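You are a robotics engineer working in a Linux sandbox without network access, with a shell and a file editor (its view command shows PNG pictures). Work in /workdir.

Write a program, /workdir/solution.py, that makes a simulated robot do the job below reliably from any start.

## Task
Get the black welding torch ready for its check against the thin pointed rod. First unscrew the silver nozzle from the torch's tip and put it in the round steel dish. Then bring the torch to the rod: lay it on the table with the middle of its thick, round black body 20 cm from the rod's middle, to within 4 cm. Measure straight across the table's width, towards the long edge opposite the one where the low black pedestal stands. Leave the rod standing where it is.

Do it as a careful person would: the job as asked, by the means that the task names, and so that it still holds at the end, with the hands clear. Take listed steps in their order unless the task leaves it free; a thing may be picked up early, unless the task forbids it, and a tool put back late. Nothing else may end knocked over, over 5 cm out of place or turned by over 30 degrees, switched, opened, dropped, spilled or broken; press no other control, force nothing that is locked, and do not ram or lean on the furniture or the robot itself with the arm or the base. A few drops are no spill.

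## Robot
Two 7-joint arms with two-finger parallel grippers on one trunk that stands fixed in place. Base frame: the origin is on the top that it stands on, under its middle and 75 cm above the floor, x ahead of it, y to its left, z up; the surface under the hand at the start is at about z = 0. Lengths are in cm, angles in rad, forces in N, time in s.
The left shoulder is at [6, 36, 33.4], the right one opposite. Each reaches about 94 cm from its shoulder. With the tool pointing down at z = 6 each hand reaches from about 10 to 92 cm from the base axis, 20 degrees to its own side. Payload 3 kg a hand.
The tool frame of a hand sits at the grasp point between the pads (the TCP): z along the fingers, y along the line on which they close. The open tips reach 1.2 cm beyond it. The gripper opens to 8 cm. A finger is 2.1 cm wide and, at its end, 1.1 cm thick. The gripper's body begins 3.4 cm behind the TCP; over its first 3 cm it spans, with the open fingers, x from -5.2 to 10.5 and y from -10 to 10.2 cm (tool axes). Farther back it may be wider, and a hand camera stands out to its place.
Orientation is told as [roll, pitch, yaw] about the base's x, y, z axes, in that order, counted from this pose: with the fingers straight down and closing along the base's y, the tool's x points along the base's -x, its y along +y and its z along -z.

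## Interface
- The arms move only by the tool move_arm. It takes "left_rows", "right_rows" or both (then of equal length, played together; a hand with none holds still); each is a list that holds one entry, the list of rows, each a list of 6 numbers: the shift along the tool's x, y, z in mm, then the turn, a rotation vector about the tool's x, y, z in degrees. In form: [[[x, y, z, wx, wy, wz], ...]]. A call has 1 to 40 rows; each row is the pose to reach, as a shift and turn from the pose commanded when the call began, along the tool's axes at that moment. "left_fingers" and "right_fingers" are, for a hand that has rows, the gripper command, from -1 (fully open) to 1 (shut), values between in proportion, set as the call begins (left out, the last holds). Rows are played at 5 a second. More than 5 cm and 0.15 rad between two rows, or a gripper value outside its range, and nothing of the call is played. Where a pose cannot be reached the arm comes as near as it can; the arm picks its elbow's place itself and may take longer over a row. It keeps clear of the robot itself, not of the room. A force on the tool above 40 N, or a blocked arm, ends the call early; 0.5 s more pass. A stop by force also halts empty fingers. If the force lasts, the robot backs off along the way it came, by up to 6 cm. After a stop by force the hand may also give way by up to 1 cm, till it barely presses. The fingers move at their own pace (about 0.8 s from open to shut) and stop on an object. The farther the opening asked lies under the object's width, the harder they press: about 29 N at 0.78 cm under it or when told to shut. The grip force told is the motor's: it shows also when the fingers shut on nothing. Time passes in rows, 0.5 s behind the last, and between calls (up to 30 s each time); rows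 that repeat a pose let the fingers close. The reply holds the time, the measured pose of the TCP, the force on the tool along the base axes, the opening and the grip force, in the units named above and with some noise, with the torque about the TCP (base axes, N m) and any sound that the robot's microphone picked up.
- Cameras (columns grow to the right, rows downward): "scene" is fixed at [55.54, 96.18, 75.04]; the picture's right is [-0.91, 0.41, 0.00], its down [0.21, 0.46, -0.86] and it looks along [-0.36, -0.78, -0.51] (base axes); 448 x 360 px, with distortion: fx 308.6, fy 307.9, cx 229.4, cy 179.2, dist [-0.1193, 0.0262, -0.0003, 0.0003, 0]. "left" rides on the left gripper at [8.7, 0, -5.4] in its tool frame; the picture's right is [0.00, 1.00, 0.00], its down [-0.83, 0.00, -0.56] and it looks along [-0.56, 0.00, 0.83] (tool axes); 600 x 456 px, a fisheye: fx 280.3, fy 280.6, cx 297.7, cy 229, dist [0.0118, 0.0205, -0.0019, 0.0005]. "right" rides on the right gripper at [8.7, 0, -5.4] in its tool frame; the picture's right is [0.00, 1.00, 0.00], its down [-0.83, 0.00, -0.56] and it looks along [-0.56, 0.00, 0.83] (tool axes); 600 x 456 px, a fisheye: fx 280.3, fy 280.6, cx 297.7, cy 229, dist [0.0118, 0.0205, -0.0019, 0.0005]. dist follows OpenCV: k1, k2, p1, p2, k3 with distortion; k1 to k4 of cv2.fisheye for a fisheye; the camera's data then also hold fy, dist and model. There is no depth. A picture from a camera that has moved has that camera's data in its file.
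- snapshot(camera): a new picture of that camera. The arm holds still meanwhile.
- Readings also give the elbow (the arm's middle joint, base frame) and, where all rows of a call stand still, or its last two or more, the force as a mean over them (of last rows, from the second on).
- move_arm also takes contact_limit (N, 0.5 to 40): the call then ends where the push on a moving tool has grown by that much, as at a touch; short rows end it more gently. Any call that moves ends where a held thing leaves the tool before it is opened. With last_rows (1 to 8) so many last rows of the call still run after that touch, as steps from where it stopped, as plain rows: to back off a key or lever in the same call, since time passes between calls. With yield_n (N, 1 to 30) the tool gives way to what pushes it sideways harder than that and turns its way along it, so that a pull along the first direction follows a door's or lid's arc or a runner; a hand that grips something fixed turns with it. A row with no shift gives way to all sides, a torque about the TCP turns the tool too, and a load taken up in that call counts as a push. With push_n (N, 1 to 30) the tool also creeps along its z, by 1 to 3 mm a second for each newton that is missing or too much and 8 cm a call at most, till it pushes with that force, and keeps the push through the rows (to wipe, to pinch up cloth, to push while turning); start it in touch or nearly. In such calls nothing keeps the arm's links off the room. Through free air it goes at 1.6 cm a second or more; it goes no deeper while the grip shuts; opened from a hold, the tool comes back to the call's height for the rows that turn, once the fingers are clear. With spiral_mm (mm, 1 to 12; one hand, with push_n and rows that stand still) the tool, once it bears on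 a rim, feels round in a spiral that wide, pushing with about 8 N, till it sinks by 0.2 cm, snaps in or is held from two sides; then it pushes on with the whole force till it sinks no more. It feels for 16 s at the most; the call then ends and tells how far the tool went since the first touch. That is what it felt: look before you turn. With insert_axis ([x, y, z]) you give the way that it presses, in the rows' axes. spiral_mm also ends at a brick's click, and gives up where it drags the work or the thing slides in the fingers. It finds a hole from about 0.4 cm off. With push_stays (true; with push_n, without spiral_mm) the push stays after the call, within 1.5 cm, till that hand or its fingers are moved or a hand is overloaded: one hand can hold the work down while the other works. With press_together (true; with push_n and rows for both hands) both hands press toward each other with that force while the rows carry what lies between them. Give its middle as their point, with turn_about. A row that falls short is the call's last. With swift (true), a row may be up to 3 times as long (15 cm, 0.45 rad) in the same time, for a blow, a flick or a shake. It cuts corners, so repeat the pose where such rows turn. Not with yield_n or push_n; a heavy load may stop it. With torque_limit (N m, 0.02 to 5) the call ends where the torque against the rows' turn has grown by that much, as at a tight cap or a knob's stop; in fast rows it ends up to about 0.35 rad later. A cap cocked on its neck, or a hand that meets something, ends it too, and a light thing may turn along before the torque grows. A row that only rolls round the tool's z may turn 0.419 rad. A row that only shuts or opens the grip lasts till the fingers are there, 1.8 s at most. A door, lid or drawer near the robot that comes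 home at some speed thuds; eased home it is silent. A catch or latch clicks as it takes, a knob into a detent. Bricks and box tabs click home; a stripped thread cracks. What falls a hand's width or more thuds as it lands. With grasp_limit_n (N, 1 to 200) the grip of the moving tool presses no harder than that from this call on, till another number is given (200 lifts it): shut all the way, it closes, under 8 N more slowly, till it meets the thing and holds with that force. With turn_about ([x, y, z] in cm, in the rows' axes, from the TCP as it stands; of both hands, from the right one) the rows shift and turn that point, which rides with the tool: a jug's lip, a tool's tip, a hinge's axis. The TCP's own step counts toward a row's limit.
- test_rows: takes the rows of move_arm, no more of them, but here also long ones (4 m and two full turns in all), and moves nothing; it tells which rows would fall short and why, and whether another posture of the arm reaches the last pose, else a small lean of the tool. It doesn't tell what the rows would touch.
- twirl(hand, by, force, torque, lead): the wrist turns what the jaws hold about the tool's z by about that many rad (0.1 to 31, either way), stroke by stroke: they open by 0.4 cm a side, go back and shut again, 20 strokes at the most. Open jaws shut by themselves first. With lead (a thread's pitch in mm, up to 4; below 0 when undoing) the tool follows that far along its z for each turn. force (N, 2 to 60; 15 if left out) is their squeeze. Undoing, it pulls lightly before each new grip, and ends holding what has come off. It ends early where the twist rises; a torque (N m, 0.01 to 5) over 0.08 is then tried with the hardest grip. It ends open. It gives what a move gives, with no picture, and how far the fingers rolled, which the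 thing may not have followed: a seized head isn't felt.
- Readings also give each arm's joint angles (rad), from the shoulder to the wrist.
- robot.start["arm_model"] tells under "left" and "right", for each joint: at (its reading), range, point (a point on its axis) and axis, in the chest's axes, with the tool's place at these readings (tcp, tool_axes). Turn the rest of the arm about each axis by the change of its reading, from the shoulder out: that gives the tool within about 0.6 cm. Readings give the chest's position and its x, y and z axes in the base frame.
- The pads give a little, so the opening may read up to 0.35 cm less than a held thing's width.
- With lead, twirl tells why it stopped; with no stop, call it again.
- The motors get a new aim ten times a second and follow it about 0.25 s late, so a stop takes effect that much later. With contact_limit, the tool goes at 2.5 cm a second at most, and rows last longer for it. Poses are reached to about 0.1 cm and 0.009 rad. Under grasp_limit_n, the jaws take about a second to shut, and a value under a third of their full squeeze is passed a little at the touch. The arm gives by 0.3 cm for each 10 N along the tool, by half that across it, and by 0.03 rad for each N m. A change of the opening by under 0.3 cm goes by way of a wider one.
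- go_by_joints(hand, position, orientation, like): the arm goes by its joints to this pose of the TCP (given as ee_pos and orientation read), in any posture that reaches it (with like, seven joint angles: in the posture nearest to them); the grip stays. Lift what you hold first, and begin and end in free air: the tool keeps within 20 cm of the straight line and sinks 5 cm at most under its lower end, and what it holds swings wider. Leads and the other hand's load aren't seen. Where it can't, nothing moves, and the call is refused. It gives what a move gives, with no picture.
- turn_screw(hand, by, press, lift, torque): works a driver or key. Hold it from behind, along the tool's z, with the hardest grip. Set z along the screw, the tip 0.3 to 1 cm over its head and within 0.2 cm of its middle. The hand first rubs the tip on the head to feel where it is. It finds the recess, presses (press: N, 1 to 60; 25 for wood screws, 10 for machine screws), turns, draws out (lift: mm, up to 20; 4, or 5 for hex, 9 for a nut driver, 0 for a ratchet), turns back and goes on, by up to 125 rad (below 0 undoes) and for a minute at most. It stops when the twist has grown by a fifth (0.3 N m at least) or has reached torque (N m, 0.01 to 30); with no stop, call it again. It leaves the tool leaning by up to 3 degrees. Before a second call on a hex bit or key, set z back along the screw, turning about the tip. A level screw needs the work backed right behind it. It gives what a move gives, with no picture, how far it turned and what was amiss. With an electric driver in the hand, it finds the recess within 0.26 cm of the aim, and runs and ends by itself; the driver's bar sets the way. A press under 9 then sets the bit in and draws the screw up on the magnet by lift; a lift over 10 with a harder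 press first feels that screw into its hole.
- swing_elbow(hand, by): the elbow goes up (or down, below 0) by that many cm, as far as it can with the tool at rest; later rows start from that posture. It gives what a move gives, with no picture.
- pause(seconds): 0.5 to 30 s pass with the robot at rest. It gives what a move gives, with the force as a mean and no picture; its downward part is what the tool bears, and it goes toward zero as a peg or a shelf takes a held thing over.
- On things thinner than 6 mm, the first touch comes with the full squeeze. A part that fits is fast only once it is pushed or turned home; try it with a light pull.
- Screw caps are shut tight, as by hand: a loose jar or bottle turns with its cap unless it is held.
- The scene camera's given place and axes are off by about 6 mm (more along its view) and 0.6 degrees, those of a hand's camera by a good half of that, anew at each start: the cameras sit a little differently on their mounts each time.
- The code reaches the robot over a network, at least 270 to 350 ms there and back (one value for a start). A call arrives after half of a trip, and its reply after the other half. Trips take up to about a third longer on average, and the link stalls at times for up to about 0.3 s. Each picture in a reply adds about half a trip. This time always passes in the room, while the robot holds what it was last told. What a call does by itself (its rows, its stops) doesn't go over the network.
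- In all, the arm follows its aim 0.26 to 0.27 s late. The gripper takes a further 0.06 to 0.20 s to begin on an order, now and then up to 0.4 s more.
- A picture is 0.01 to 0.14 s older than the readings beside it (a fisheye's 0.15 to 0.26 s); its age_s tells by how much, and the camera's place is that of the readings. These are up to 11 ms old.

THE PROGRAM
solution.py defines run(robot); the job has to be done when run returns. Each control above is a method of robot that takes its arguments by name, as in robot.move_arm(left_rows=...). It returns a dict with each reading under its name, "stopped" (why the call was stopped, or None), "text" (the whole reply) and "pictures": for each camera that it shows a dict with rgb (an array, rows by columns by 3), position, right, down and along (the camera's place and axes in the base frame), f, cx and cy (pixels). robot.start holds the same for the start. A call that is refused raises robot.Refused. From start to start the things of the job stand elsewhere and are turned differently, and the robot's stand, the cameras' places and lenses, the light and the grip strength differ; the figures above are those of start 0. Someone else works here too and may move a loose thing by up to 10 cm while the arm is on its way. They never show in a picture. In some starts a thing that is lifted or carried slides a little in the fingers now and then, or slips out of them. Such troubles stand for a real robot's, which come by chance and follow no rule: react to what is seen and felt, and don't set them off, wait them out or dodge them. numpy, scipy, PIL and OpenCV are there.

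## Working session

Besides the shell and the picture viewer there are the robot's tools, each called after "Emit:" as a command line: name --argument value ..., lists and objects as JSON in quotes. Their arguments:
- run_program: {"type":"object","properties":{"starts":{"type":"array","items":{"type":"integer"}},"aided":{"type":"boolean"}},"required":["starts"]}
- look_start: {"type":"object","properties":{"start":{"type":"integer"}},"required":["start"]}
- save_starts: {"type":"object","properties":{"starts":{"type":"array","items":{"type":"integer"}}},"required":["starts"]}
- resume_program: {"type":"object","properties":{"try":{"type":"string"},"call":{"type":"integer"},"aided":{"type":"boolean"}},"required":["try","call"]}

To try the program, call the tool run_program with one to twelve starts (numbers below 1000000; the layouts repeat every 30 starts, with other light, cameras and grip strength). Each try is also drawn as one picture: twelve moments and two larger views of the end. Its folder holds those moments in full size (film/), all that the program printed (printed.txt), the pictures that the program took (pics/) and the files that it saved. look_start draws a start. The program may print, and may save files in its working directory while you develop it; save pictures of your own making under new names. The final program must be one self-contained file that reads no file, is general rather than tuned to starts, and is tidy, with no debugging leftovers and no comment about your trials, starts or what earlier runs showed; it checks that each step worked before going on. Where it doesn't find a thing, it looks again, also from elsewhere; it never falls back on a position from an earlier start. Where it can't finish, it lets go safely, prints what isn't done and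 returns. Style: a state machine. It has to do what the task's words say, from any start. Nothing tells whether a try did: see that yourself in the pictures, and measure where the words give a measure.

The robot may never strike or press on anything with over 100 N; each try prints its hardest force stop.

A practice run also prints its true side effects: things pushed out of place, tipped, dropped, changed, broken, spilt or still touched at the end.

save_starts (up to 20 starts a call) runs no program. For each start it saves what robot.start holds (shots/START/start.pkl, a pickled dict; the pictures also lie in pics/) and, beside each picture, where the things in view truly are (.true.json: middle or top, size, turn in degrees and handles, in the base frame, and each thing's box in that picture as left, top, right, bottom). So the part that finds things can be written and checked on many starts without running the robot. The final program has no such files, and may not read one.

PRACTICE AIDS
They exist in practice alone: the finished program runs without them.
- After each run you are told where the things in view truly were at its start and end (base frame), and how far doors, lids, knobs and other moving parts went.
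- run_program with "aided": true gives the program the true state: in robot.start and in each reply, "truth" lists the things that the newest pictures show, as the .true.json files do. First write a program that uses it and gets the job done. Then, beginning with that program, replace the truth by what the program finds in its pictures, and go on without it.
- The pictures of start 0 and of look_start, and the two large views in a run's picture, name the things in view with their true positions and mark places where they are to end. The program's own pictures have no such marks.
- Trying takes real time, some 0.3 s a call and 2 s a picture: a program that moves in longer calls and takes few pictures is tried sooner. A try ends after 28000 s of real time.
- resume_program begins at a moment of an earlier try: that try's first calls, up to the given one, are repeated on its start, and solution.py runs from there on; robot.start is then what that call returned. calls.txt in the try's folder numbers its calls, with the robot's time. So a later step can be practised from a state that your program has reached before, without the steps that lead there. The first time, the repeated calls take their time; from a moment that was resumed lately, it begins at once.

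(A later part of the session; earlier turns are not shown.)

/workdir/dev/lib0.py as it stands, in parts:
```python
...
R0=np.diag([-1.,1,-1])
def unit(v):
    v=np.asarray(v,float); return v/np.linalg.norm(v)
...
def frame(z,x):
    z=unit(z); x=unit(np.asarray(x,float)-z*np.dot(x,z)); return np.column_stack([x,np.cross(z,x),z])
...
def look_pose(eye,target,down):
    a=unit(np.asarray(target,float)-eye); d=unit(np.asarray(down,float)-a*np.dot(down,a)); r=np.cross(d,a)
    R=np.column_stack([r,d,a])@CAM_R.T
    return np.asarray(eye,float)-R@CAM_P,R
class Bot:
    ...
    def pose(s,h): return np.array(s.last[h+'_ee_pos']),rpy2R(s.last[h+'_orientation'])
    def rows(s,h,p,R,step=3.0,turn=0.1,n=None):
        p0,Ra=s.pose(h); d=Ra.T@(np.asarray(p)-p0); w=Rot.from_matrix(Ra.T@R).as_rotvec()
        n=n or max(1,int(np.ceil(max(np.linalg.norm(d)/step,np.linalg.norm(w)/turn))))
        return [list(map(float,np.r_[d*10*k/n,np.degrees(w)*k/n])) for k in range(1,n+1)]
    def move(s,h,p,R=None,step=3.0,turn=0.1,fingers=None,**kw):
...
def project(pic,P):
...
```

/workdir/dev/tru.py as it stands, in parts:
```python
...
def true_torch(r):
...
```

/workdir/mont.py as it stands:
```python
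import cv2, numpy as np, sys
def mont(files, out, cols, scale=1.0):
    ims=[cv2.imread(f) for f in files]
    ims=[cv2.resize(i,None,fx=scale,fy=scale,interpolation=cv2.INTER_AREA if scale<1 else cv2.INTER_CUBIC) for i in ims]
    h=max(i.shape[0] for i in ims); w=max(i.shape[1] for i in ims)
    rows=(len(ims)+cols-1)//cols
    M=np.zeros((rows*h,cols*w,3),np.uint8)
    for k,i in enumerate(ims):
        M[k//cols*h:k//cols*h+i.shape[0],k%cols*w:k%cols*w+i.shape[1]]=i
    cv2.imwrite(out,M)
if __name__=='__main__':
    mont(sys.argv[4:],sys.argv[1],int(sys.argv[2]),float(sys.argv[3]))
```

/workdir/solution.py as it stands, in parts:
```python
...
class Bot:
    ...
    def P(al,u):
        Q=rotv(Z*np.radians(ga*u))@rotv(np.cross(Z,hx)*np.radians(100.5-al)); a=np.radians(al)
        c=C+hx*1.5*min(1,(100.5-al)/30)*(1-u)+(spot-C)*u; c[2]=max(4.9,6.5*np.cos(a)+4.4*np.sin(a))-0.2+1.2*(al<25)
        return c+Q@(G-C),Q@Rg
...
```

```bash
cd /workdir; python mont.py v/a.png 4 1.0 $(for i in 0 1 3 5 7 10 13 16 19 22 25 27; do ls shots/$i/pics/*scene.png; done); python - <<'EOF'
import pickle,json,glob,numpy as np
for i in range(30):
    S=pickle.load(open(f'shots/{i}/start.pkl','rb')); T={}
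    for f in glob.glob(f'shots/{i}/pics/*.true.json'):
        j=json.load(open(f)); j=j if isinstance(j,list) else j.get('things',j)
        for t in j: T[t['name']]=t
    g=lambda n:np.round(T[n].get('centre',T[n].get('top'))[:2]).astype(int).tolist() if n in T else None
    print(i,'L',np.round(S['left_ee_pos']).astype(int).tolist(),'R',np.round(S['right_ee_pos']).astype(int).tolist(),'cam',np.round(S['pictures']['scene']['position']).astype(int).tolist(),'noz',g('gas nozzle'),'rod',g('thin pointed rod'),'dish',g('steel parts dish'))
print(T.keys())
EOF
```

```text
0 L [65, 20, 30] R [50, -25, 30] cam [56, 96, 75] noz [34, 5] rod None dish [21, 23]
1 L [64, 21, 34] R [50, -29, 34] cam [144, 18, 117] noz [47, -6] rod None dish [48, 40]
2 L [64, 14, 31] R [52, -40, 33] cam [137, 3, 124] noz [47, -11] rod None dish [49, 42]
3 L [68, 2, 30] R [36, -42, 36] cam [90, -62, 88] noz [47, -11] rod [30, -14] dish [58, 9]
4 L [67, 5, 26] R [49, -46, 29] cam [158, -95, 113] noz [47, -11] rod [32, -5] dish [29, 26]
5 L [56, 5, 32] R [45, -39, 35] cam [110, 42, 97] noz [47, -6] rod [30, 2] dish [58, 9]
6 L [56, 12, 32] R [45, -38, 35] cam [116, -20, 90] noz [47, -11] rod [31, 4] dish [43, 18]
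7 L [62, 15, 28] R [55, -41, 30] cam [113, 4, 99] noz [47, -11] rod [38, 3] dish [55, 32]
8 L [56, 17, 28] R [45, -33, 30] cam [147, 39, 110] noz [47, -6] rod [31, -12] dish [43, 43]
9 L [67, 5, 27] R [56, -39, 34] cam [44, 109, 82] noz [47, -11] rod None dish [60, 2]
10 L [60, 3, 29] R [46, -43, 26] cam [127, 54, 124] noz [47, -16] rod [40, -2] dish [40, 37]
11 L [64, 5, 29] R [53, -42, 33] cam [36, 107, 79] noz [47, -16] rod [38, -1] dish [51, 14]
12 L [56, 7, 31] R [38, -39, 30] cam [88, -25, 109] noz [42, -11] rod [26, -14] dish [56, 32]
13 L [65, 18, 27] R [50, -22, 33] cam [153, -37, 155] noz [47, -6] rod [32, 22] dish [54, 33]
14 L [52, 11, 26] R [58, -34, 33] cam [110, -6, 101] noz [47, -11] rod [34, -2] dish [52, 46]
15 L [66, 17, 30] R [47, -23, 33] cam [167, 60, 144] noz [47, -6] rod [47, 12] dish [55, 23]
16 L [54, -1, 31] R [39, -44, 35] cam [107, 38, 98] noz [47, -16] rod [40, -8] dish [28, 29]
17 L [56, 6, 33] R [48, -47, 35] cam [165, -75, 123] noz [47, -11] rod [32, -5] dish [45, 12]
18 L [57, 8, 32] R [49, -43, 29] cam [116, -15, 91] noz [47, -11] rod [30, -3] dish [38, 34]
19 L [56, 7, 35] R [47, -44, 27] cam [105, -51, 82] noz [47, -11] rod [42, 6] dish [57, 12]
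20 L [65, 17, 29] R [56, -41, 36] cam [22, 113, 75] noz [47, -11] rod [39, 3] dish [44, 37]
21 L [60, 10, 29] R [55, -40, 30] cam [117, 56, 80] noz [47, -11] rod [39, 4] dish [60, 38]
22 L [55, 10, 35] R [51, -26, 30] cam [93, 68, 96] noz [42, -6] rod None dish [44, 24]
23 L [60, 22, 27] R [58, -35, 34] cam [156, 6, 101] noz [47, -6] rod [42, 9] dish [53, 44]
24 L [56, 23, 34] R [53, -32, 27] cam [106, 18, 106] noz [47, -6] rod [44, 11] dish [42, 41]
25 L [55, 18, 35] R [55, -29, 28] cam [123, -26, 133] noz [47, -11] rod [48, 5] dish [56, 45]
26 L [51, 10, 27] R [44, -31, 35] cam [129, 77, 111] noz [47, -11] rod [29, 6] dish [49, 33]
27 L [62, -1, 31] R [35, -44, 34] cam [14, 104, 86] noz [47, -16] rod [35, -8] dish [42, 14]
28 L [61, 19, 34] R [48, -26, 32] cam [119, 56, 79] noz [47, -6] rod None dish [59, 38]
29 L [63, 23, 29] R [55, -23, 31] cam [154, -5, 158] noz [42, -6] rod None dish [40, 42]
dict_keys(['welding torch', 'gas nozzle', 'steel parts dish', 'welding table top', 'contact tip'])
```

View /workdir/v/a.png

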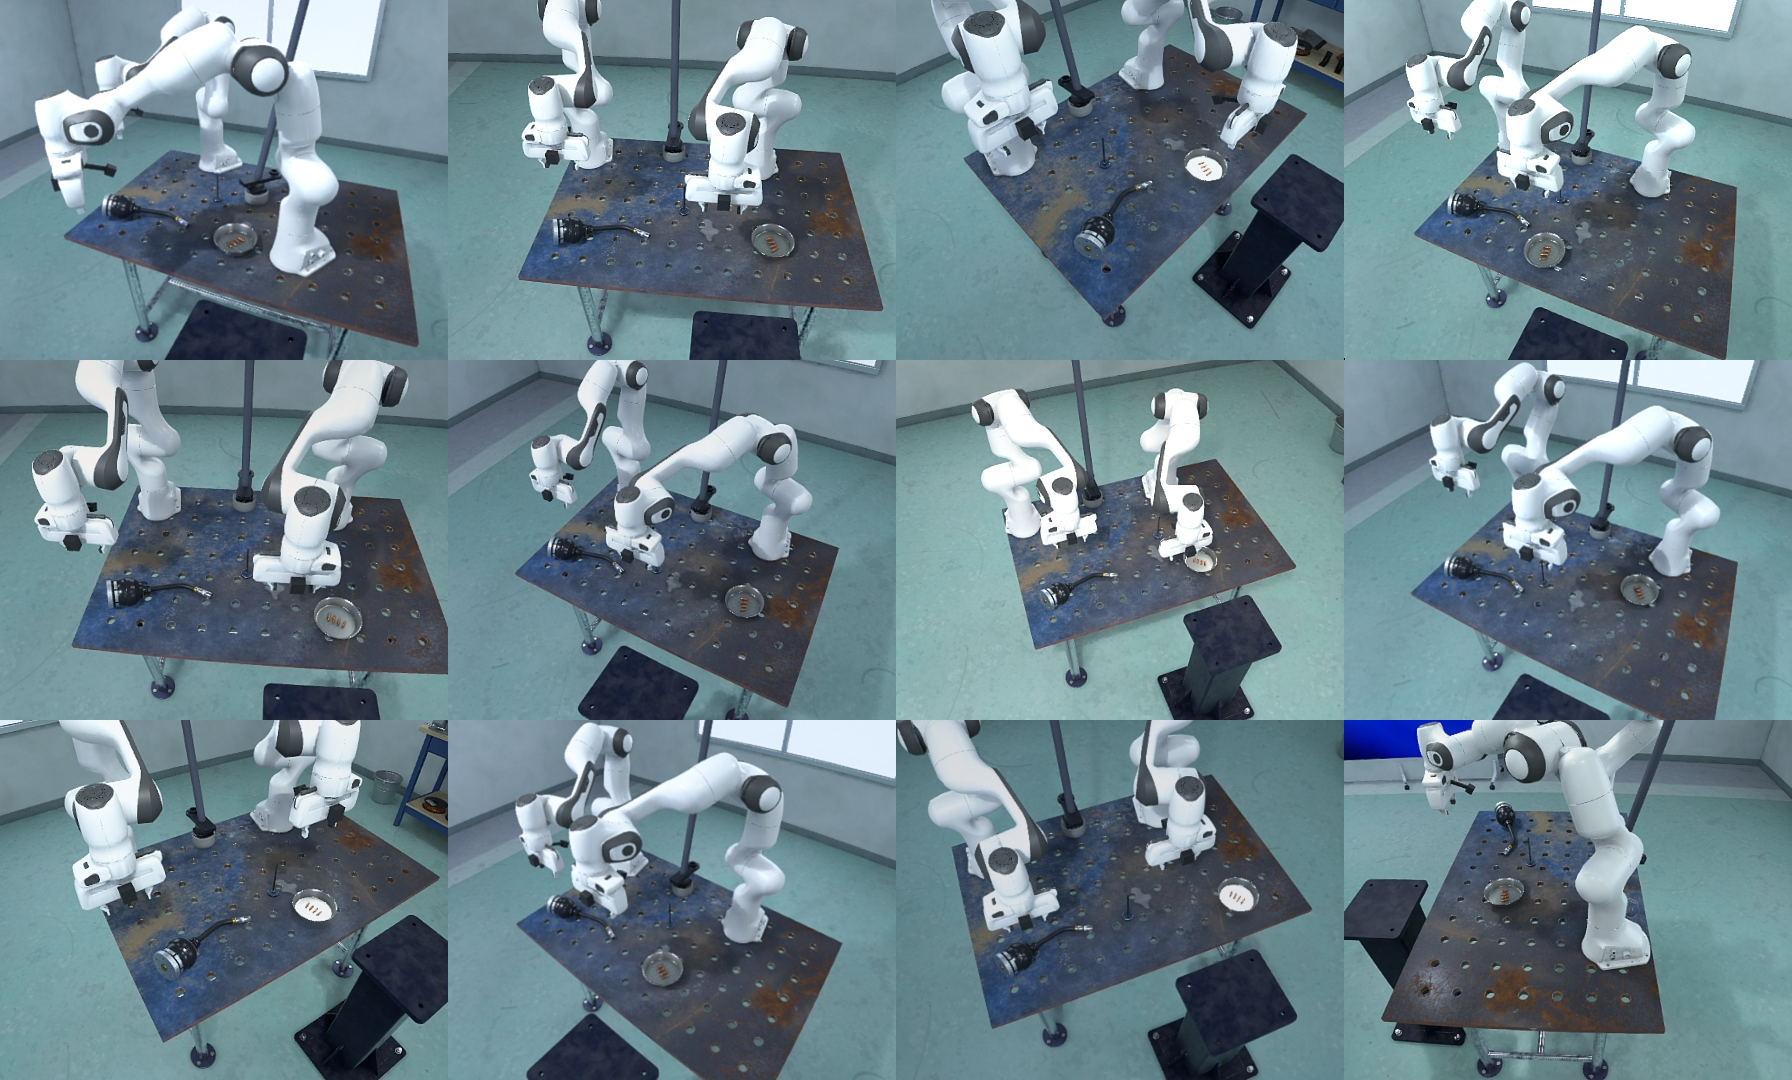

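```bash
cd /workdir; cat > dev/e30.py <<'EOF'
Z=np.array([0,0,1.])
def run(robot):
    b=Bot(robot); out={'start':robot.start['pictures'],'arm_model':robot.start['arm_model']}; T={t['name']:t for t in robot.start['truth']}; tips=[]
    def both(L,R):
        n=max(len(b.rows('left',*L)),len(b.rows('right',*R)))
        b.last=robot.move_arm(left_rows=[b.rows('left',*L,n=n)],right_rows=[b.rows('right',*R,n=n)])
        for h,P in(('left',L),('right',R)):
            e=np.linalg.norm(b.pose(h)[0]-P[0])
            if e>0.5: print('short',h,e)
    def snap(c,name):
        r=robot.snapshot(camera=c); out[name]=r['pictures'][c]; out[name+'_q']={h:b.last[h+'_joint angles'] for h in('left','right')}; T.update({t['name']:t for t in r['truth']})
        tt=[t for t in r['truth'] if t['name']=='contact tip']
        if len(tt)>len(tips): tips[:]=tt
    X=np.array([1.,0,0])
    both(look_pose(np.array([44,26,50.]),[46,22,0],X),look_pose(np.array([44,-26,50.]),[46,-22,0],X))
    snap('left','L1'); snap('right','R1'); snap('scene','S1')
    both(look_pose(np.array([24,24,42.]),[40,4,0],[1,0,0]),look_pose(np.array([24,-24,42.]),[40,-4,0],[1,0,0]))
    snap('left','L2'); snap('right','R2')
    t=true_torch({'truth':list(T.values())}); hx=unit([*t['ax'][:2],0]); G=t['B']+12.5*t['ax']; D=np.array(T['steel parts dish']['centre'])
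    Rg=frame(hx*np.sin(.5)-Z*np.cos(.5),hx)
    b.move('left',*look_pose(np.array([44,36,50.]),[46,36,0],X))
    b.move('right',G+Z*18,frame(-Z,hx)); snap('right','RT'); b.move('right',G-Rg[:,2]*12,Rg); snap('right','RT2')
    b.move('right',G+Z*18,frame(-Z,hx)); b.move('right',np.array([45,-45,35.]),R0)
    b.move('left',D+Z*18,R0); snap('left','LD')
    out['T']=T; out['tips']=tips; out['torch']=t; pickle.dump(out,open('sv.pkl','wb'))
EOF
cat dev/lib0.py dev/tru.py dev/e30.py > solution.py
```

```text
(no output)
```

Emit:
run_program --starts '[30,33]' --aided true

```text
start 30: the program ran to its end; ended at 33 s after 16 calls; force stops 0; side effects: none; picture: runs/044_start30/film.png
truly, at the start (base frame, cm): welding torch middle [48.3, -3.2, 3.9], turned 26.0 degrees; gas nozzle middle [34.1, 4.6, 1.1], turned 26.0 degrees; steel parts dish middle [20.8, 23.2, 2.1], turned 100.0 degrees; welding table top top [7.1, 7.1, 0.0], turned -45.0 degrees
truly, at the end (base frame, cm): welding torch middle [48.3, -3.2, 3.9], turned 26.0 degrees; gas nozzle middle [34.1, 4.6, 1.1], turned 26.0 degrees; steel parts dish middle [20.8, 23.2, 2.1], turned 100.0 degrees; welding table top top [7.1, 7.1, 0.0], turned -45.0 degrees; contact tip middle [23.2, 23.6, 1.7], turned -170.0 degrees; contact tip middle [21.6, 23.3, 1.7], turned -165.0 degrees; contact tip middle [19.9, 23.0, 1.7], turned -160.0 degrees; contact tip middle [18.2, 22.7, 1.7], turned -155.0 degrees; thin pointed rod middle [15.5, -5.9, 6.9], turned -33.0 degrees
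short left 5.21 0.077

start 33: the program ran to its end; ended at 29 s after 16 calls; force stops 0; side effects: none; picture: runs/044_start33/film.png
truly, at the start (base frame, cm): welding torch middle [51.9, -26.4, 3.9], turned -19.0 degrees; gas nozzle middle [47.4, -10.9, 1.1], turned -19.0 degrees; steel parts dish middle [57.5, 9.4, 2.1], turned -112.0 degrees; welding table top top [30.0, 10.0, 0.0], turned -90.0 degrees; contact tip middle [59.9, 8.4, 1.7], turned -7.0 degrees; contact tip middle [58.3, 9.1, 1.7], turned -12.0 degrees; contact tip middle [56.8, 9.7, 1.7], turned -17.0 degrees; contact tip middle [55.2, 10.3, 1.7], turned -22.0 degrees; thin pointed rod middle [30.4, -13.8, 6.9], turned -78.0 degrees
truly, at the end (base frame, cm): welding torch middle [51.9, -26.4, 3.9], turned -19.0 degrees; gas nozzle middle [47.4, -10.9, 1.1], turned -19.0 degrees; steel parts dish middle [57.5, 9.4, 2.1], turned -112.0 degrees; welding table top top [30.0, 10.0, 0.0], turned -90.0 degrees; contact tip middle [56.8, 9.7, 1.7], turned -17.0 degrees; contact tip middle [58.3, 9.1, 1.7], turned -12.0 degrees; contact tip middle [55.2, 10.3, 1.7], turned -22.0 degrees; contact tip middle [59.9, 8.4, 1.7], turned -7.0 degrees; thin pointed rod middle [30.4, -13.8, 6.9], turned -78.0 degrees
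```

```bash
cd /workdir; ls runs/044_start33 runs/044_start33/pics; python mont.py v/a.png 3 1.0 $(ls runs/044_start33/pics/0[0-9][1-9]_*.png | grep -v scene | head -9)
```

```text
runs/044_start33:
calls.txt
film
film.png
pics
printed.txt
solution.py
sv.pkl

runs/044_start33/pics:
000_left.json
000_left.png
000_right.json
000_right.png
000_scene.json
000_scene.png
002_left.json
002_left.png
003_right.json
003_right.png
004_scene.json
004_scene.png
006_left.json
006_left.png
007_right.json
007_right.png
011_right.json
011_right.png
014_right.json
014_right.png
019_left.json
019_left.png
```

View /workdir/v/a.png

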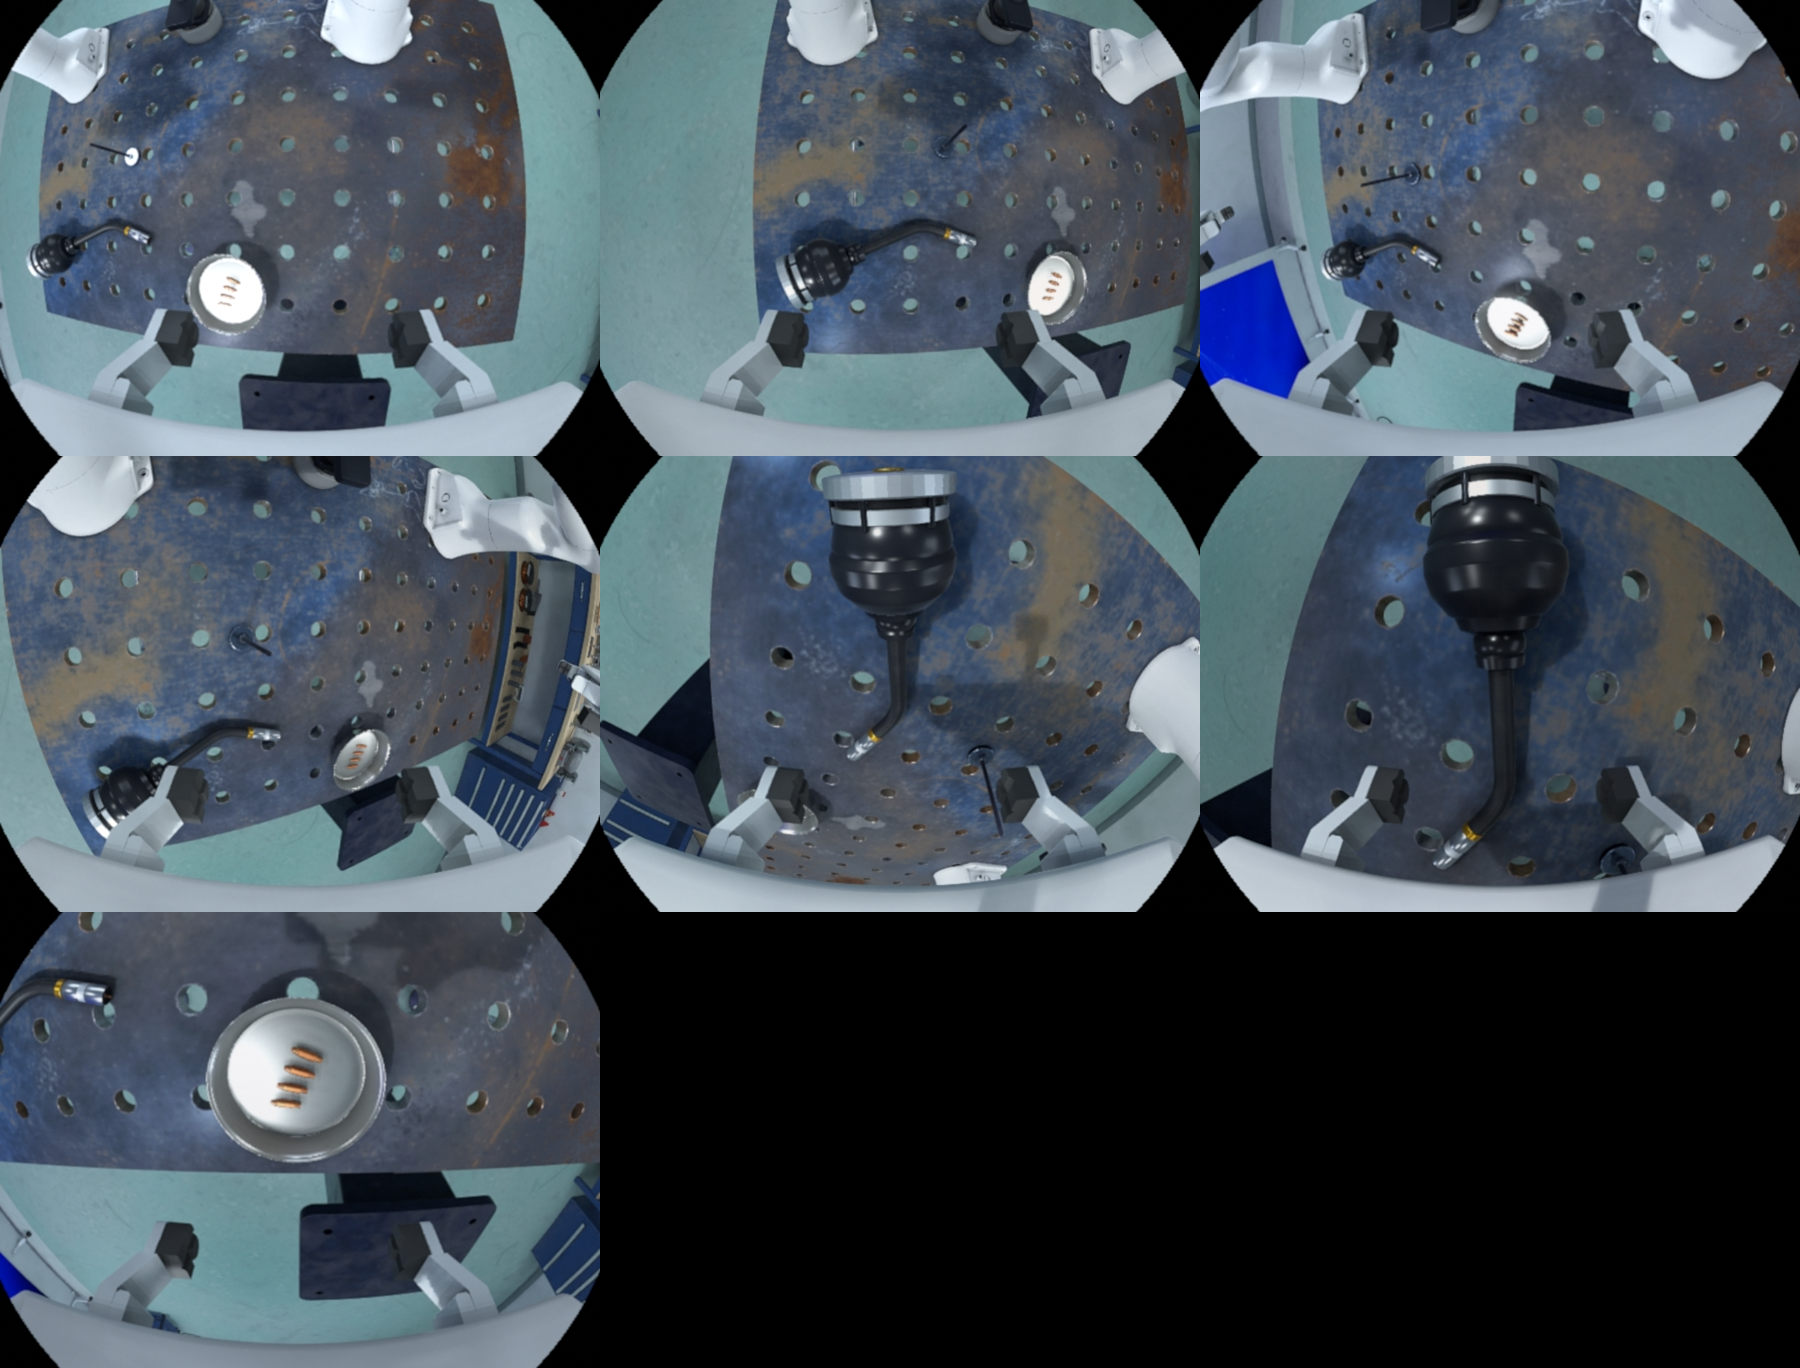

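```bash
cd /workdir; sed -i 's/both(look_pose(np.array(\[44,26,50.\]),\[46,22,0\],X),look_pose(np.array(\[44,-26,50.\]),\[46,-22,0\],X))/both(look_pose(np.array([52,26,52.]),[54,22,0],X),look_pose(np.array([52,-26,52.]),[54,-22,0],X))/; s/both(look_pose(np.array(\[24,24,42.\]),\[40,4,0\],\[1,0,0\]),look_pose(np.array(\[24,-24,42.\]),\[40,-4,0\],\[1,0,0\]))/both(look_pose(np.array([30,20,46.]),[48,14,0],X),look_pose(np.array([30,-20,46.]),[48,-14,0],X))/; s/np.array(\[44,36,50.\]),\[46,36,0\]/np.array([50,36,50.]),[52,36,0]/' dev/e30.py; grep -n look_pose dev/e30.py; cat dev/lib0.py dev/tru.py dev/e30.py > solution.py
```

```text
15:    both(look_pose(np.array([52,26,52.]),[54,22,0],X),look_pose(np.array([52,-26,52.]),[54,-22,0],X))
17:    both(look_pose(np.array([30,20,46.]),[48,14,0],X),look_pose(np.array([30,-20,46.]),[48,-14,0],X))
21:    b.move('left',*look_pose(np.array([50,36,50.]),[52,36,0],X))
```

Emit:
run_program --starts '[60,69,72,73,76,82,85,87,88,89,64,79]' --aided true

```text
start 60: the program ran to its end; ended at 32 s after 16 calls; force stops 0; side effects: none; picture: runs/045_start60/film.png
truly, at the start (base frame, cm): welding torch middle [48.3, -3.2, 3.9], turned 26.0 degrees; gas nozzle middle [34.1, 4.6, 1.1], turned 26.0 degrees; steel parts dish middle [20.8, 23.2, 2.1], turned 100.0 degrees; welding table top top [7.1, 7.1, 0.0], turned -45.0 degrees
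truly, at the end (base frame, cm): welding torch middle [48.3, -3.2, 3.9], turned 26.0 degrees; gas nozzle middle [34.1, 4.6, 1.1], turned 26.0 degrees; steel parts dish middle [20.8, 23.2, 2.1], turned 100.0 degrees; welding table top top [7.1, 7.1, 0.0], turned -45.0 degrees; contact tip middle [23.2, 23.6, 1.7], turned -170.0 degrees; contact tip middle [21.6, 23.3, 1.7], turned -165.0 degrees; contact tip middle [19.9, 23.0, 1.7], turned -160.0 degrees; contact tip middle [18.2, 22.7, 1.7], turned -155.0 degrees; thin pointed rod middle [15.5, -5.9, 6.9], turned -33.0 degrees
short left 4.95 0.061

start 69: the program ran to its end; ended at 29 s after 16 calls; force stops 0; side effects: none; picture: runs/045_start69/film.png
truly, at the start (base frame, cm): welding torch middle [51.9, -26.4, 3.9], turned -19.0 degrees; gas nozzle middle [47.4, -10.9, 1.1], turned -19.0 degrees; steel parts dish middle [60.2, 2.4, 2.1], turned -84.0 degrees; welding table top top [30.0, 10.0, 0.0], turned -90.0 degrees; contact tip middle [57.7, 2.1, 1.7], turned 6.0 degrees; contact tip middle [59.4, 2.3, 1.7], turned 11.0 degrees; contact tip middle [61.1, 2.5, 1.7], turned 16.0 degrees; contact tip middle [62.8, 2.7, 1.7], turned 21.0 degrees; thin pointed rod middle [28.8, 14.4, 6.9], turned -78.0 degrees
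truly, at the end (base frame, cm): welding torch middle [51.9, -26.4, 3.9], turned -19.0 degrees; gas nozzle middle [47.4, -10.9, 1.1], turned -19.0 degrees; steel parts dish middle [60.2, 2.4, 2.1], turned -84.0 degrees; welding table top top [30.0, 10.0, 0.0], turned -90.0 degrees; contact tip middle [59.4, 2.3, 1.7], turned 11.0 degrees; contact tip middle [61.1, 2.5, 1.7], turned 16.0 degrees; contact tip middle [57.7, 2.1, 1.7], turned 6.0 degrees; contact tip middle [62.8, 2.7, 1.7], turned 21.0 degrees; thin pointed rod middle [28.8, 14.4, 6.9], turned -78.0 degrees

start 72: the program ran to its end; ended at 32 s after 16 calls; force stops 0; side effects: none; picture: runs/045_start72/film.png
truly, at the start (base frame, cm): welding torch middle [46.9, -26.4, 3.9], turned -19.0 degrees; gas nozzle middle [42.4, -10.9, 1.1], turned -19.0 degrees; steel parts dish middle [56.0, 31.8, 2.1], turned -65.0 degrees; welding table top top [25.0, 10.0, 0.0], turned -90.0 degrees; contact tip middle [53.7, 30.8, 1.7], turned 25.0 degrees; thin pointed rod middle [25.8, -13.5, 6.9], turned -78.0 degrees; contact tip middle [55.3, 31.5, 1.7], turned 30.0 degrees; contact tip middle [56.8, 32.2, 1.7], turned 35.0 degrees; contact tip middle [58.4, 32.9, 1.7], turned 40.0 degrees
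truly, at the end (base frame, cm): welding torch middle [46.9, -26.4, 3.9], turned -19.0 degrees; gas nozzle middle [42.4, -10.9, 1.1], turned -19.0 degrees; steel parts dish middle [56.0, 31.8, 2.1], turned -65.0 degrees; welding table top top [25.0, 10.0, 0.0], turned -90.0 degrees; contact tip middle [55.3, 31.5, 1.7], turned 30.0 degrees; contact tip middle [56.8, 32.2, 1.7], turned 35.0 degrees; contact tip middle [53.7, 30.8, 1.7], turned 25.0 degrees; contact tip middle [58.4, 32.9, 1.7], turned 40.0 degrees

start 73: the program ran to its end; ended at 26 s after 16 calls; force stops 0; side effects: none; picture: runs/045_start73/film.png
truly, at the start (base frame, cm): welding torch middle [51.9, -21.4, 3.9], turned -19.0 degrees; gas nozzle middle [47.4, -5.9, 1.1], turned -19.0 degrees; steel parts dish middle [54.0, 33.3, 2.1], turned -44.0 degrees; welding table top top [30.0, 15.0, 0.0], turned -90.0 degrees; contact tip middle [53.4, 32.7, 1.7], turned 51.0 degrees; contact tip middle [54.6, 34.0, 1.7], turned 56.0 degrees; contact tip middle [52.3, 31.5, 1.7], turned 46.0 degrees; contact tip middle [55.8, 35.2, 1.7], turned 61.0 degrees
truly, at the end (base frame, cm): welding torch middle [51.9, -21.4, 3.9], turned -19.0 degrees; gas nozzle middle [47.4, -5.9, 1.1], turned -19.0 degrees; steel parts dish middle [54.0, 33.3, 2.1], turned -44.0 degrees; welding table top top [30.0, 15.0, 0.0], turned -90.0 degrees; contact tip middle [54.6, 34.0, 1.7], turned 56.0 degrees; contact tip middle [53.4, 32.7, 1.7], turned 51.0 degrees; contact tip middle [55.8, 35.2, 1.7], turned 61.0 degrees; contact tip middle [52.3, 31.5, 1.7], turned 46.0 degrees; thin pointed rod middle [32.4, 22.0, 6.9], turned -78.0 degrees

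start 76: the program ran to its end; ended at 31 s after 16 calls; force stops 0; side effects: none; picture: runs/045_start76/film.png
truly, at the start (base frame, cm): welding torch middle [51.9, -31.4, 3.9], turned -19.0 degrees; gas nozzle middle [47.4, -15.9, 1.1], turned -19.0 degrees; steel parts dish middle [28.5, 28.7, 2.1], turned 125.0 degrees; welding table top top [30.0, 5.0, 0.0], turned -90.0 degrees; thin pointed rod middle [40.2, -8.2, 6.9], turned -78.0 degrees
truly, at the end (base frame, cm): welding torch middle [51.9, -31.4, 3.9], turned -19.0 degrees; gas nozzle middle [47.4, -15.9, 1.1], turned -19.0 degrees; steel parts dish middle [28.5, 28.7, 2.1], turned 125.0 degrees; welding table top top [30.0, 5.0, 0.0], turned -90.0 degrees; contact tip middle [29.2, 29.2, 1.7], turned -140.0 degrees; contact tip middle [27.8, 28.2, 1.7], turned -135.0 degrees; contact tip middle [30.6, 30.1, 1.7], turned -145.0 degrees; contact tip middle [26.4, 27.2, 1.7], turned -130.0 degrees; thin pointed rod middle [40.2, -8.2, 6.9], turned -78.0 degrees
short left 1.08 0.019

start 82: the program ran to its end; ended at 29 s after 16 calls; force stops 0; side effects: none; picture: runs/045_start82/film.png
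truly, at the start (base frame, cm): welding torch middle [46.9, -21.4, 3.9], turned -19.0 degrees; gas nozzle middle [42.4, -5.9, 1.1], turned -19.0 degrees; steel parts dish middle [43.8, 23.9, 2.1], turned 155.0 degrees; welding table top top [25.0, 15.0, 0.0], turned -90.0 degrees; contact tip middle [42.7, 21.5, 1.7], turned -100.0 degrees; contact tip middle [43.4, 23.1, 1.7], turned -105.0 degrees; contact tip middle [44.1, 24.6, 1.7], turned -110.0 degrees; contact tip middle [44.9, 26.2, 1.7], turned -115.0 degrees
truly, at the end (base frame, cm): welding torch middle [46.9, -21.4, 3.9], turned -19.0 degrees; gas nozzle middle [42.4, -5.9, 1.1], turned -19.0 degrees; steel parts dish middle [43.8, 23.9, 2.1], turned 155.0 degrees; welding table top top [25.0, 15.0, 0.0], turned -90.0 degrees; contact tip middle [44.1, 24.6, 1.7], turned -110.0 degrees; contact tip middle [43.4, 23.1, 1.7], turned -105.0 degrees; contact tip middle [44.9, 26.2, 1.7], turned -115.0 degrees; contact tip middle [42.7, 21.5, 1.7], turned -100.0 degrees; thin pointed rod middle [22.6, 10.4, 6.9], turned -78.0 degrees

start 85: the program ran to its end; ended at 28 s after 16 calls; force stops 0; side effects: none; picture: runs/045_start85/film.png
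truly, at the start (base frame, cm): welding torch middle [51.9, -26.4, 3.9], turned -19.0 degrees; gas nozzle middle [47.4, -10.9, 1.1], turned -19.0 degrees; steel parts dish middle [56.0, 44.9, 2.1], turned 119.0 degrees; welding table top top [30.0, 10.0, 0.0], turned -90.0 degrees; thin pointed rod middle [47.7, 5.0, 6.9], turned -78.0 degrees; contact tip middle [53.7, 43.6, 1.7], turned -136.0 degrees; contact tip middle [55.2, 44.4, 1.7], turned -141.0 degrees; contact tip middle [56.7, 45.3, 1.7], turned -146.0 degrees; contact tip middle [58.2, 46.1, 1.7], turned -151.0 degrees
truly, at the end (base frame, cm): welding torch middle [51.9, -26.4, 3.9], turned -19.0 degrees; gas nozzle middle [47.4, -10.9, 1.1], turned -19.0 degrees; steel parts dish middle [56.0, 44.9, 2.1], turned 119.0 degrees; welding table top top [30.0, 10.0, 0.0], turned -90.0 degrees; contact tip middle [56.7, 45.3, 1.7], turned -146.0 degrees; contact tip middle [55.2, 44.4, 1.7], turned -141.0 degrees; contact tip middle [58.2, 46.1, 1.7], turned -151.0 degrees; contact tip middle [53.7, 43.6, 1.7], turned -136.0 degrees; thin pointed rod middle [47.7, 5.0, 6.9], turned -78.0 degrees

start 87: the program ran to its end; ended at 29 s after 16 calls; force stops 0; side effects: none; picture: runs/045_start87/film.png
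truly, at the start (base frame, cm): welding torch middle [51.9, -31.4, 3.9], turned -19.0 degrees; gas nozzle middle [47.4, -15.9, 1.1], turned -19.0 degrees; steel parts dish middle [42.5, 14.2, 2.1], turned 14.0 degrees; welding table top top [30.0, 5.0, 0.0], turned -90.0 degrees; contact tip middle [43.1, 11.8, 1.7], turned 104.0 degrees; contact tip middle [42.7, 13.4, 1.7], turned 108.0 degrees; contact tip middle [42.3, 15.1, 1.7], turned 113.0 degrees; contact tip middle [41.9, 16.7, 1.7], turned 118.0 degrees; thin pointed rod middle [35.4, -7.8, 6.9], turned -78.0 degrees
truly, at the end (base frame, cm): welding torch middle [51.9, -31.4, 3.9], turned -19.0 degrees; gas nozzle middle [47.4, -15.9, 1.1], turned -19.0 degrees; steel parts dish middle [42.5, 14.2, 2.1], turned 14.0 degrees; welding table top top [30.0, 5.0, 0.0], turned -90.0 degrees; contact tip middle [42.7, 13.4, 1.7], turned 108.0 degrees; contact tip middle [42.3, 15.1, 1.7], turned 113.0 degrees; contact tip middle [43.1, 11.8, 1.7], turned 104.0 degrees; contact tip middle [41.9, 16.7, 1.7], turned 118.0 degrees; thin pointed rod middle [35.4, -7.8, 6.9], turned -78.0 degrees

start 88: the program ran to its end; ended at 28 s after 16 calls; force stops 0; side effects: none; picture: runs/045_start88/film.png
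truly, at the start (base frame, cm): welding torch middle [51.9, -21.4, 3.9], turned -19.0 degrees; gas nozzle middle [47.4, -5.9, 1.1], turned -19.0 degrees; steel parts dish middle [59.0, 38.2, 2.1], turned -2.0 degrees; welding table top top [30.0, 15.0, 0.0], turned -90.0 degrees; contact tip middle [58.9, 35.7, 1.7], turned 88.0 degrees; contact tip middle [59.0, 37.4, 1.7], turned 93.0 degrees; contact tip middle [59.0, 39.1, 1.7], turned 98.0 degrees; contact tip middle [59.1, 40.8, 1.7], turned 103.0 degrees; thin pointed rod middle [29.8, 11.4, 6.9], turned -78.0 degrees
truly, at the end (base frame, cm): welding torch middle [51.9, -21.4, 3.9], turned -19.0 degrees; gas nozzle middle [47.4, -5.9, 1.1], turned -19.0 degrees; steel parts dish middle [59.0, 38.2, 2.1], turned -2.0 degrees; welding table top top [30.0, 15.0, 0.0], turned -90.0 degrees; contact tip middle [59.0, 37.4, 1.7], turned 93.0 degrees; contact tip middle [59.0, 39.1, 1.7], turned 98.0 degrees; contact tip middle [58.9, 35.7, 1.7], turned 88.0 degrees; contact tip middle [59.1, 40.8, 1.7], turned 103.0 degrees; thin pointed rod middle [29.8, 11.4, 6.9], turned -78.0 degrees

start 89: the program ran to its end; ended at 27 s after 16 calls; force stops 0; side effects: none; picture: runs/045_start89/film.png
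truly, at the start (base frame, cm): welding torch middle [46.9, -21.4, 3.9], turned -19.0 degrees; gas nozzle middle [42.4, -5.9, 1.1], turned -19.0 degrees; steel parts dish middle [40.5, 42.1, 2.1], turned -137.0 degrees; contact tip middle [42.3, 40.2, 1.7], turned -32.0 degrees
truly, at the end (base frame, cm): welding torch middle [46.9, -21.4, 3.9], turned -19.0 degrees; gas nozzle middle [42.4, -5.9, 1.1], turned -19.0 degrees; steel parts dish middle [40.5, 42.1, 2.1], turned -137.0 degrees; welding table top top [25.0, 15.0, 0.0], turned -90.0 degrees; contact tip middle [40.0, 42.7, 1.7], turned -42.0 degrees; contact tip middle [41.1, 41.4, 1.7], turned -37.0 degrees; contact tip middle [38.8, 43.9, 1.7], turned -47.0 degrees; contact tip middle [42.3, 40.2, 1.7], turned -32.0 degrees; thin pointed rod middle [24.9, 12.1, 6.9], turned -78.0 degrees

start 64: the program ran to its end; ended at 29 s after 16 calls; force stops 0; side effects: none; picture: runs/045_start64/film.png
truly, at the start (base frame, cm): welding torch middle [51.9, -26.4, 3.9], turned -19.0 degrees; gas nozzle middle [47.4, -10.9, 1.1], turned -19.0 degrees; steel parts dish middle [28.6, 25.9, 2.1], turned -159.0 degrees; welding table top top [30.0, 10.0, 0.0], turned -90.0 degrees; thin pointed rod middle [31.5, -5.4, 6.9], turned -78.0 degrees; contact tip middle [29.5, 23.4, 1.7], turned -54.0 degrees; contact tip middle [28.9, 25.0, 1.7], turned -59.0 degrees
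truly, at the end (base frame, cm): welding torch middle [51.9, -26.4, 3.9], turned -19.0 degrees; gas nozzle middle [47.4, -10.9, 1.1], turned -19.0 degrees; steel parts dish middle [28.6, 25.9, 2.1], turned -159.0 degrees; welding table top top [30.0, 10.0, 0.0], turned -90.0 degrees; contact tip middle [28.3, 26.6, 1.7], turned -64.0 degrees; contact tip middle [28.9, 25.0, 1.7], turned -59.0 degrees; contact tip middle [27.7, 28.2, 1.7], turned -69.0 degrees; contact tip middle [29.5, 23.4, 1.7], turned -54.0 degrees; thin pointed rod middle [31.5, -5.4, 6.9], turned -78.0 degrees

start 79: the program ran to its end; ended at 28 s after 16 calls; force stops 0; side effects: none; picture: runs/045_start79/film.png
truly, at the start (base frame, cm): welding torch middle [51.9, -26.4, 3.9], turned -19.0 degrees; gas nozzle middle [47.4, -10.9, 1.1], turned -19.0 degrees; steel parts dish middle [56.7, 11.9, 2.1], turned 100.0 degrees; welding table top top [30.0, 10.0, 0.0], turned -90.0 degrees; contact tip middle [59.2, 12.3, 1.7], turned -170.0 degrees; contact tip middle [57.5, 12.0, 1.7], turned -165.0 degrees; contact tip middle [55.8, 11.7, 1.7], turned -160.0 degrees; contact tip middle [54.1, 11.5, 1.7], turned -155.0 degrees; thin pointed rod middle [41.8, 6.0, 6.9], turned -78.0 degrees
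truly, at the end (base frame, cm): welding torch middle [51.9, -26.4, 3.9], turned -19.0 degrees; gas nozzle middle [47.4, -10.9, 1.1], turned -19.0 degrees; steel parts dish middle [56.7, 11.9, 2.1], turned 100.0 degrees; welding table top top [30.0, 10.0, 0.0], turned -90.0 degrees; contact tip middle [55.8, 11.7, 1.7], turned -160.0 degrees; contact tip middle [57.5, 12.0, 1.7], turned -165.0 degrees; contact tip middle [54.1, 11.5, 1.7], turned -155.0 degrees; contact tip middle [59.2, 12.3, 1.7], turned -170.0 degrees; thin pointed rod middle [41.8, 6.0, 6.9], turned -78.0 degrees
```

```bash
cd /workdir; cat > dev/v1.py <<'EOF'
exec(open('dev/lib0.py').read())
import glob
D={int(f.split('start')[1].split('/')[0]):pickle.load(open(f,'rb')) for f in sorted(glob.glob('runs/045_*/sv.pkl'))}
def crop(pic,P,r,size=300):
    u,v=project(pic,P); M=np.array([[size/2/r,0,size/2-u*size/2/r],[0,size/2/r,size/2-v*size/2/r]])
    return cv2.warpAffine(pic['rgb'],M,(size,size),flags=cv2.INTER_CUBIC)
def save(ims,cols,name='v/a.png',gamma=1):
    h=max(i.shape[0] for i in ims); w=max(i.shape[1] for i in ims); M=np.zeros(((len(ims)+cols-1)//cols*h,cols*w,3),np.uint8)
    for k,i in enumerate(ims):
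        if i.ndim==2: i=np.dstack([i]*3)
        M[k//cols*h:k//cols*h+i.shape[0],k%cols*w:k%cols*w+i.shape[1]]=np.clip(i,0,255)
    cv2.imwrite(name,(255*(M[...,::-1]/255.)**gamma).astype(np.uint8))
EOF
python - <<'EOF'
exec(open('/workdir/dev/v1.py').read())
ims=[]
for s in (60,69,72,82,85,87): ims.append(crop(D[s]['S1'],[0,0,8],50))
for s in (60,69,72,82,85,87): ims.append(crop(D[s]['start']['scene'],[0,0,8],50))
for s in (60,69,72,82,85,87): ims.append(crop(D[s]['R1'],[0,0,3],70))
save(ims,6,gamma=0.6)
EOF
```

```text
(no output)
```

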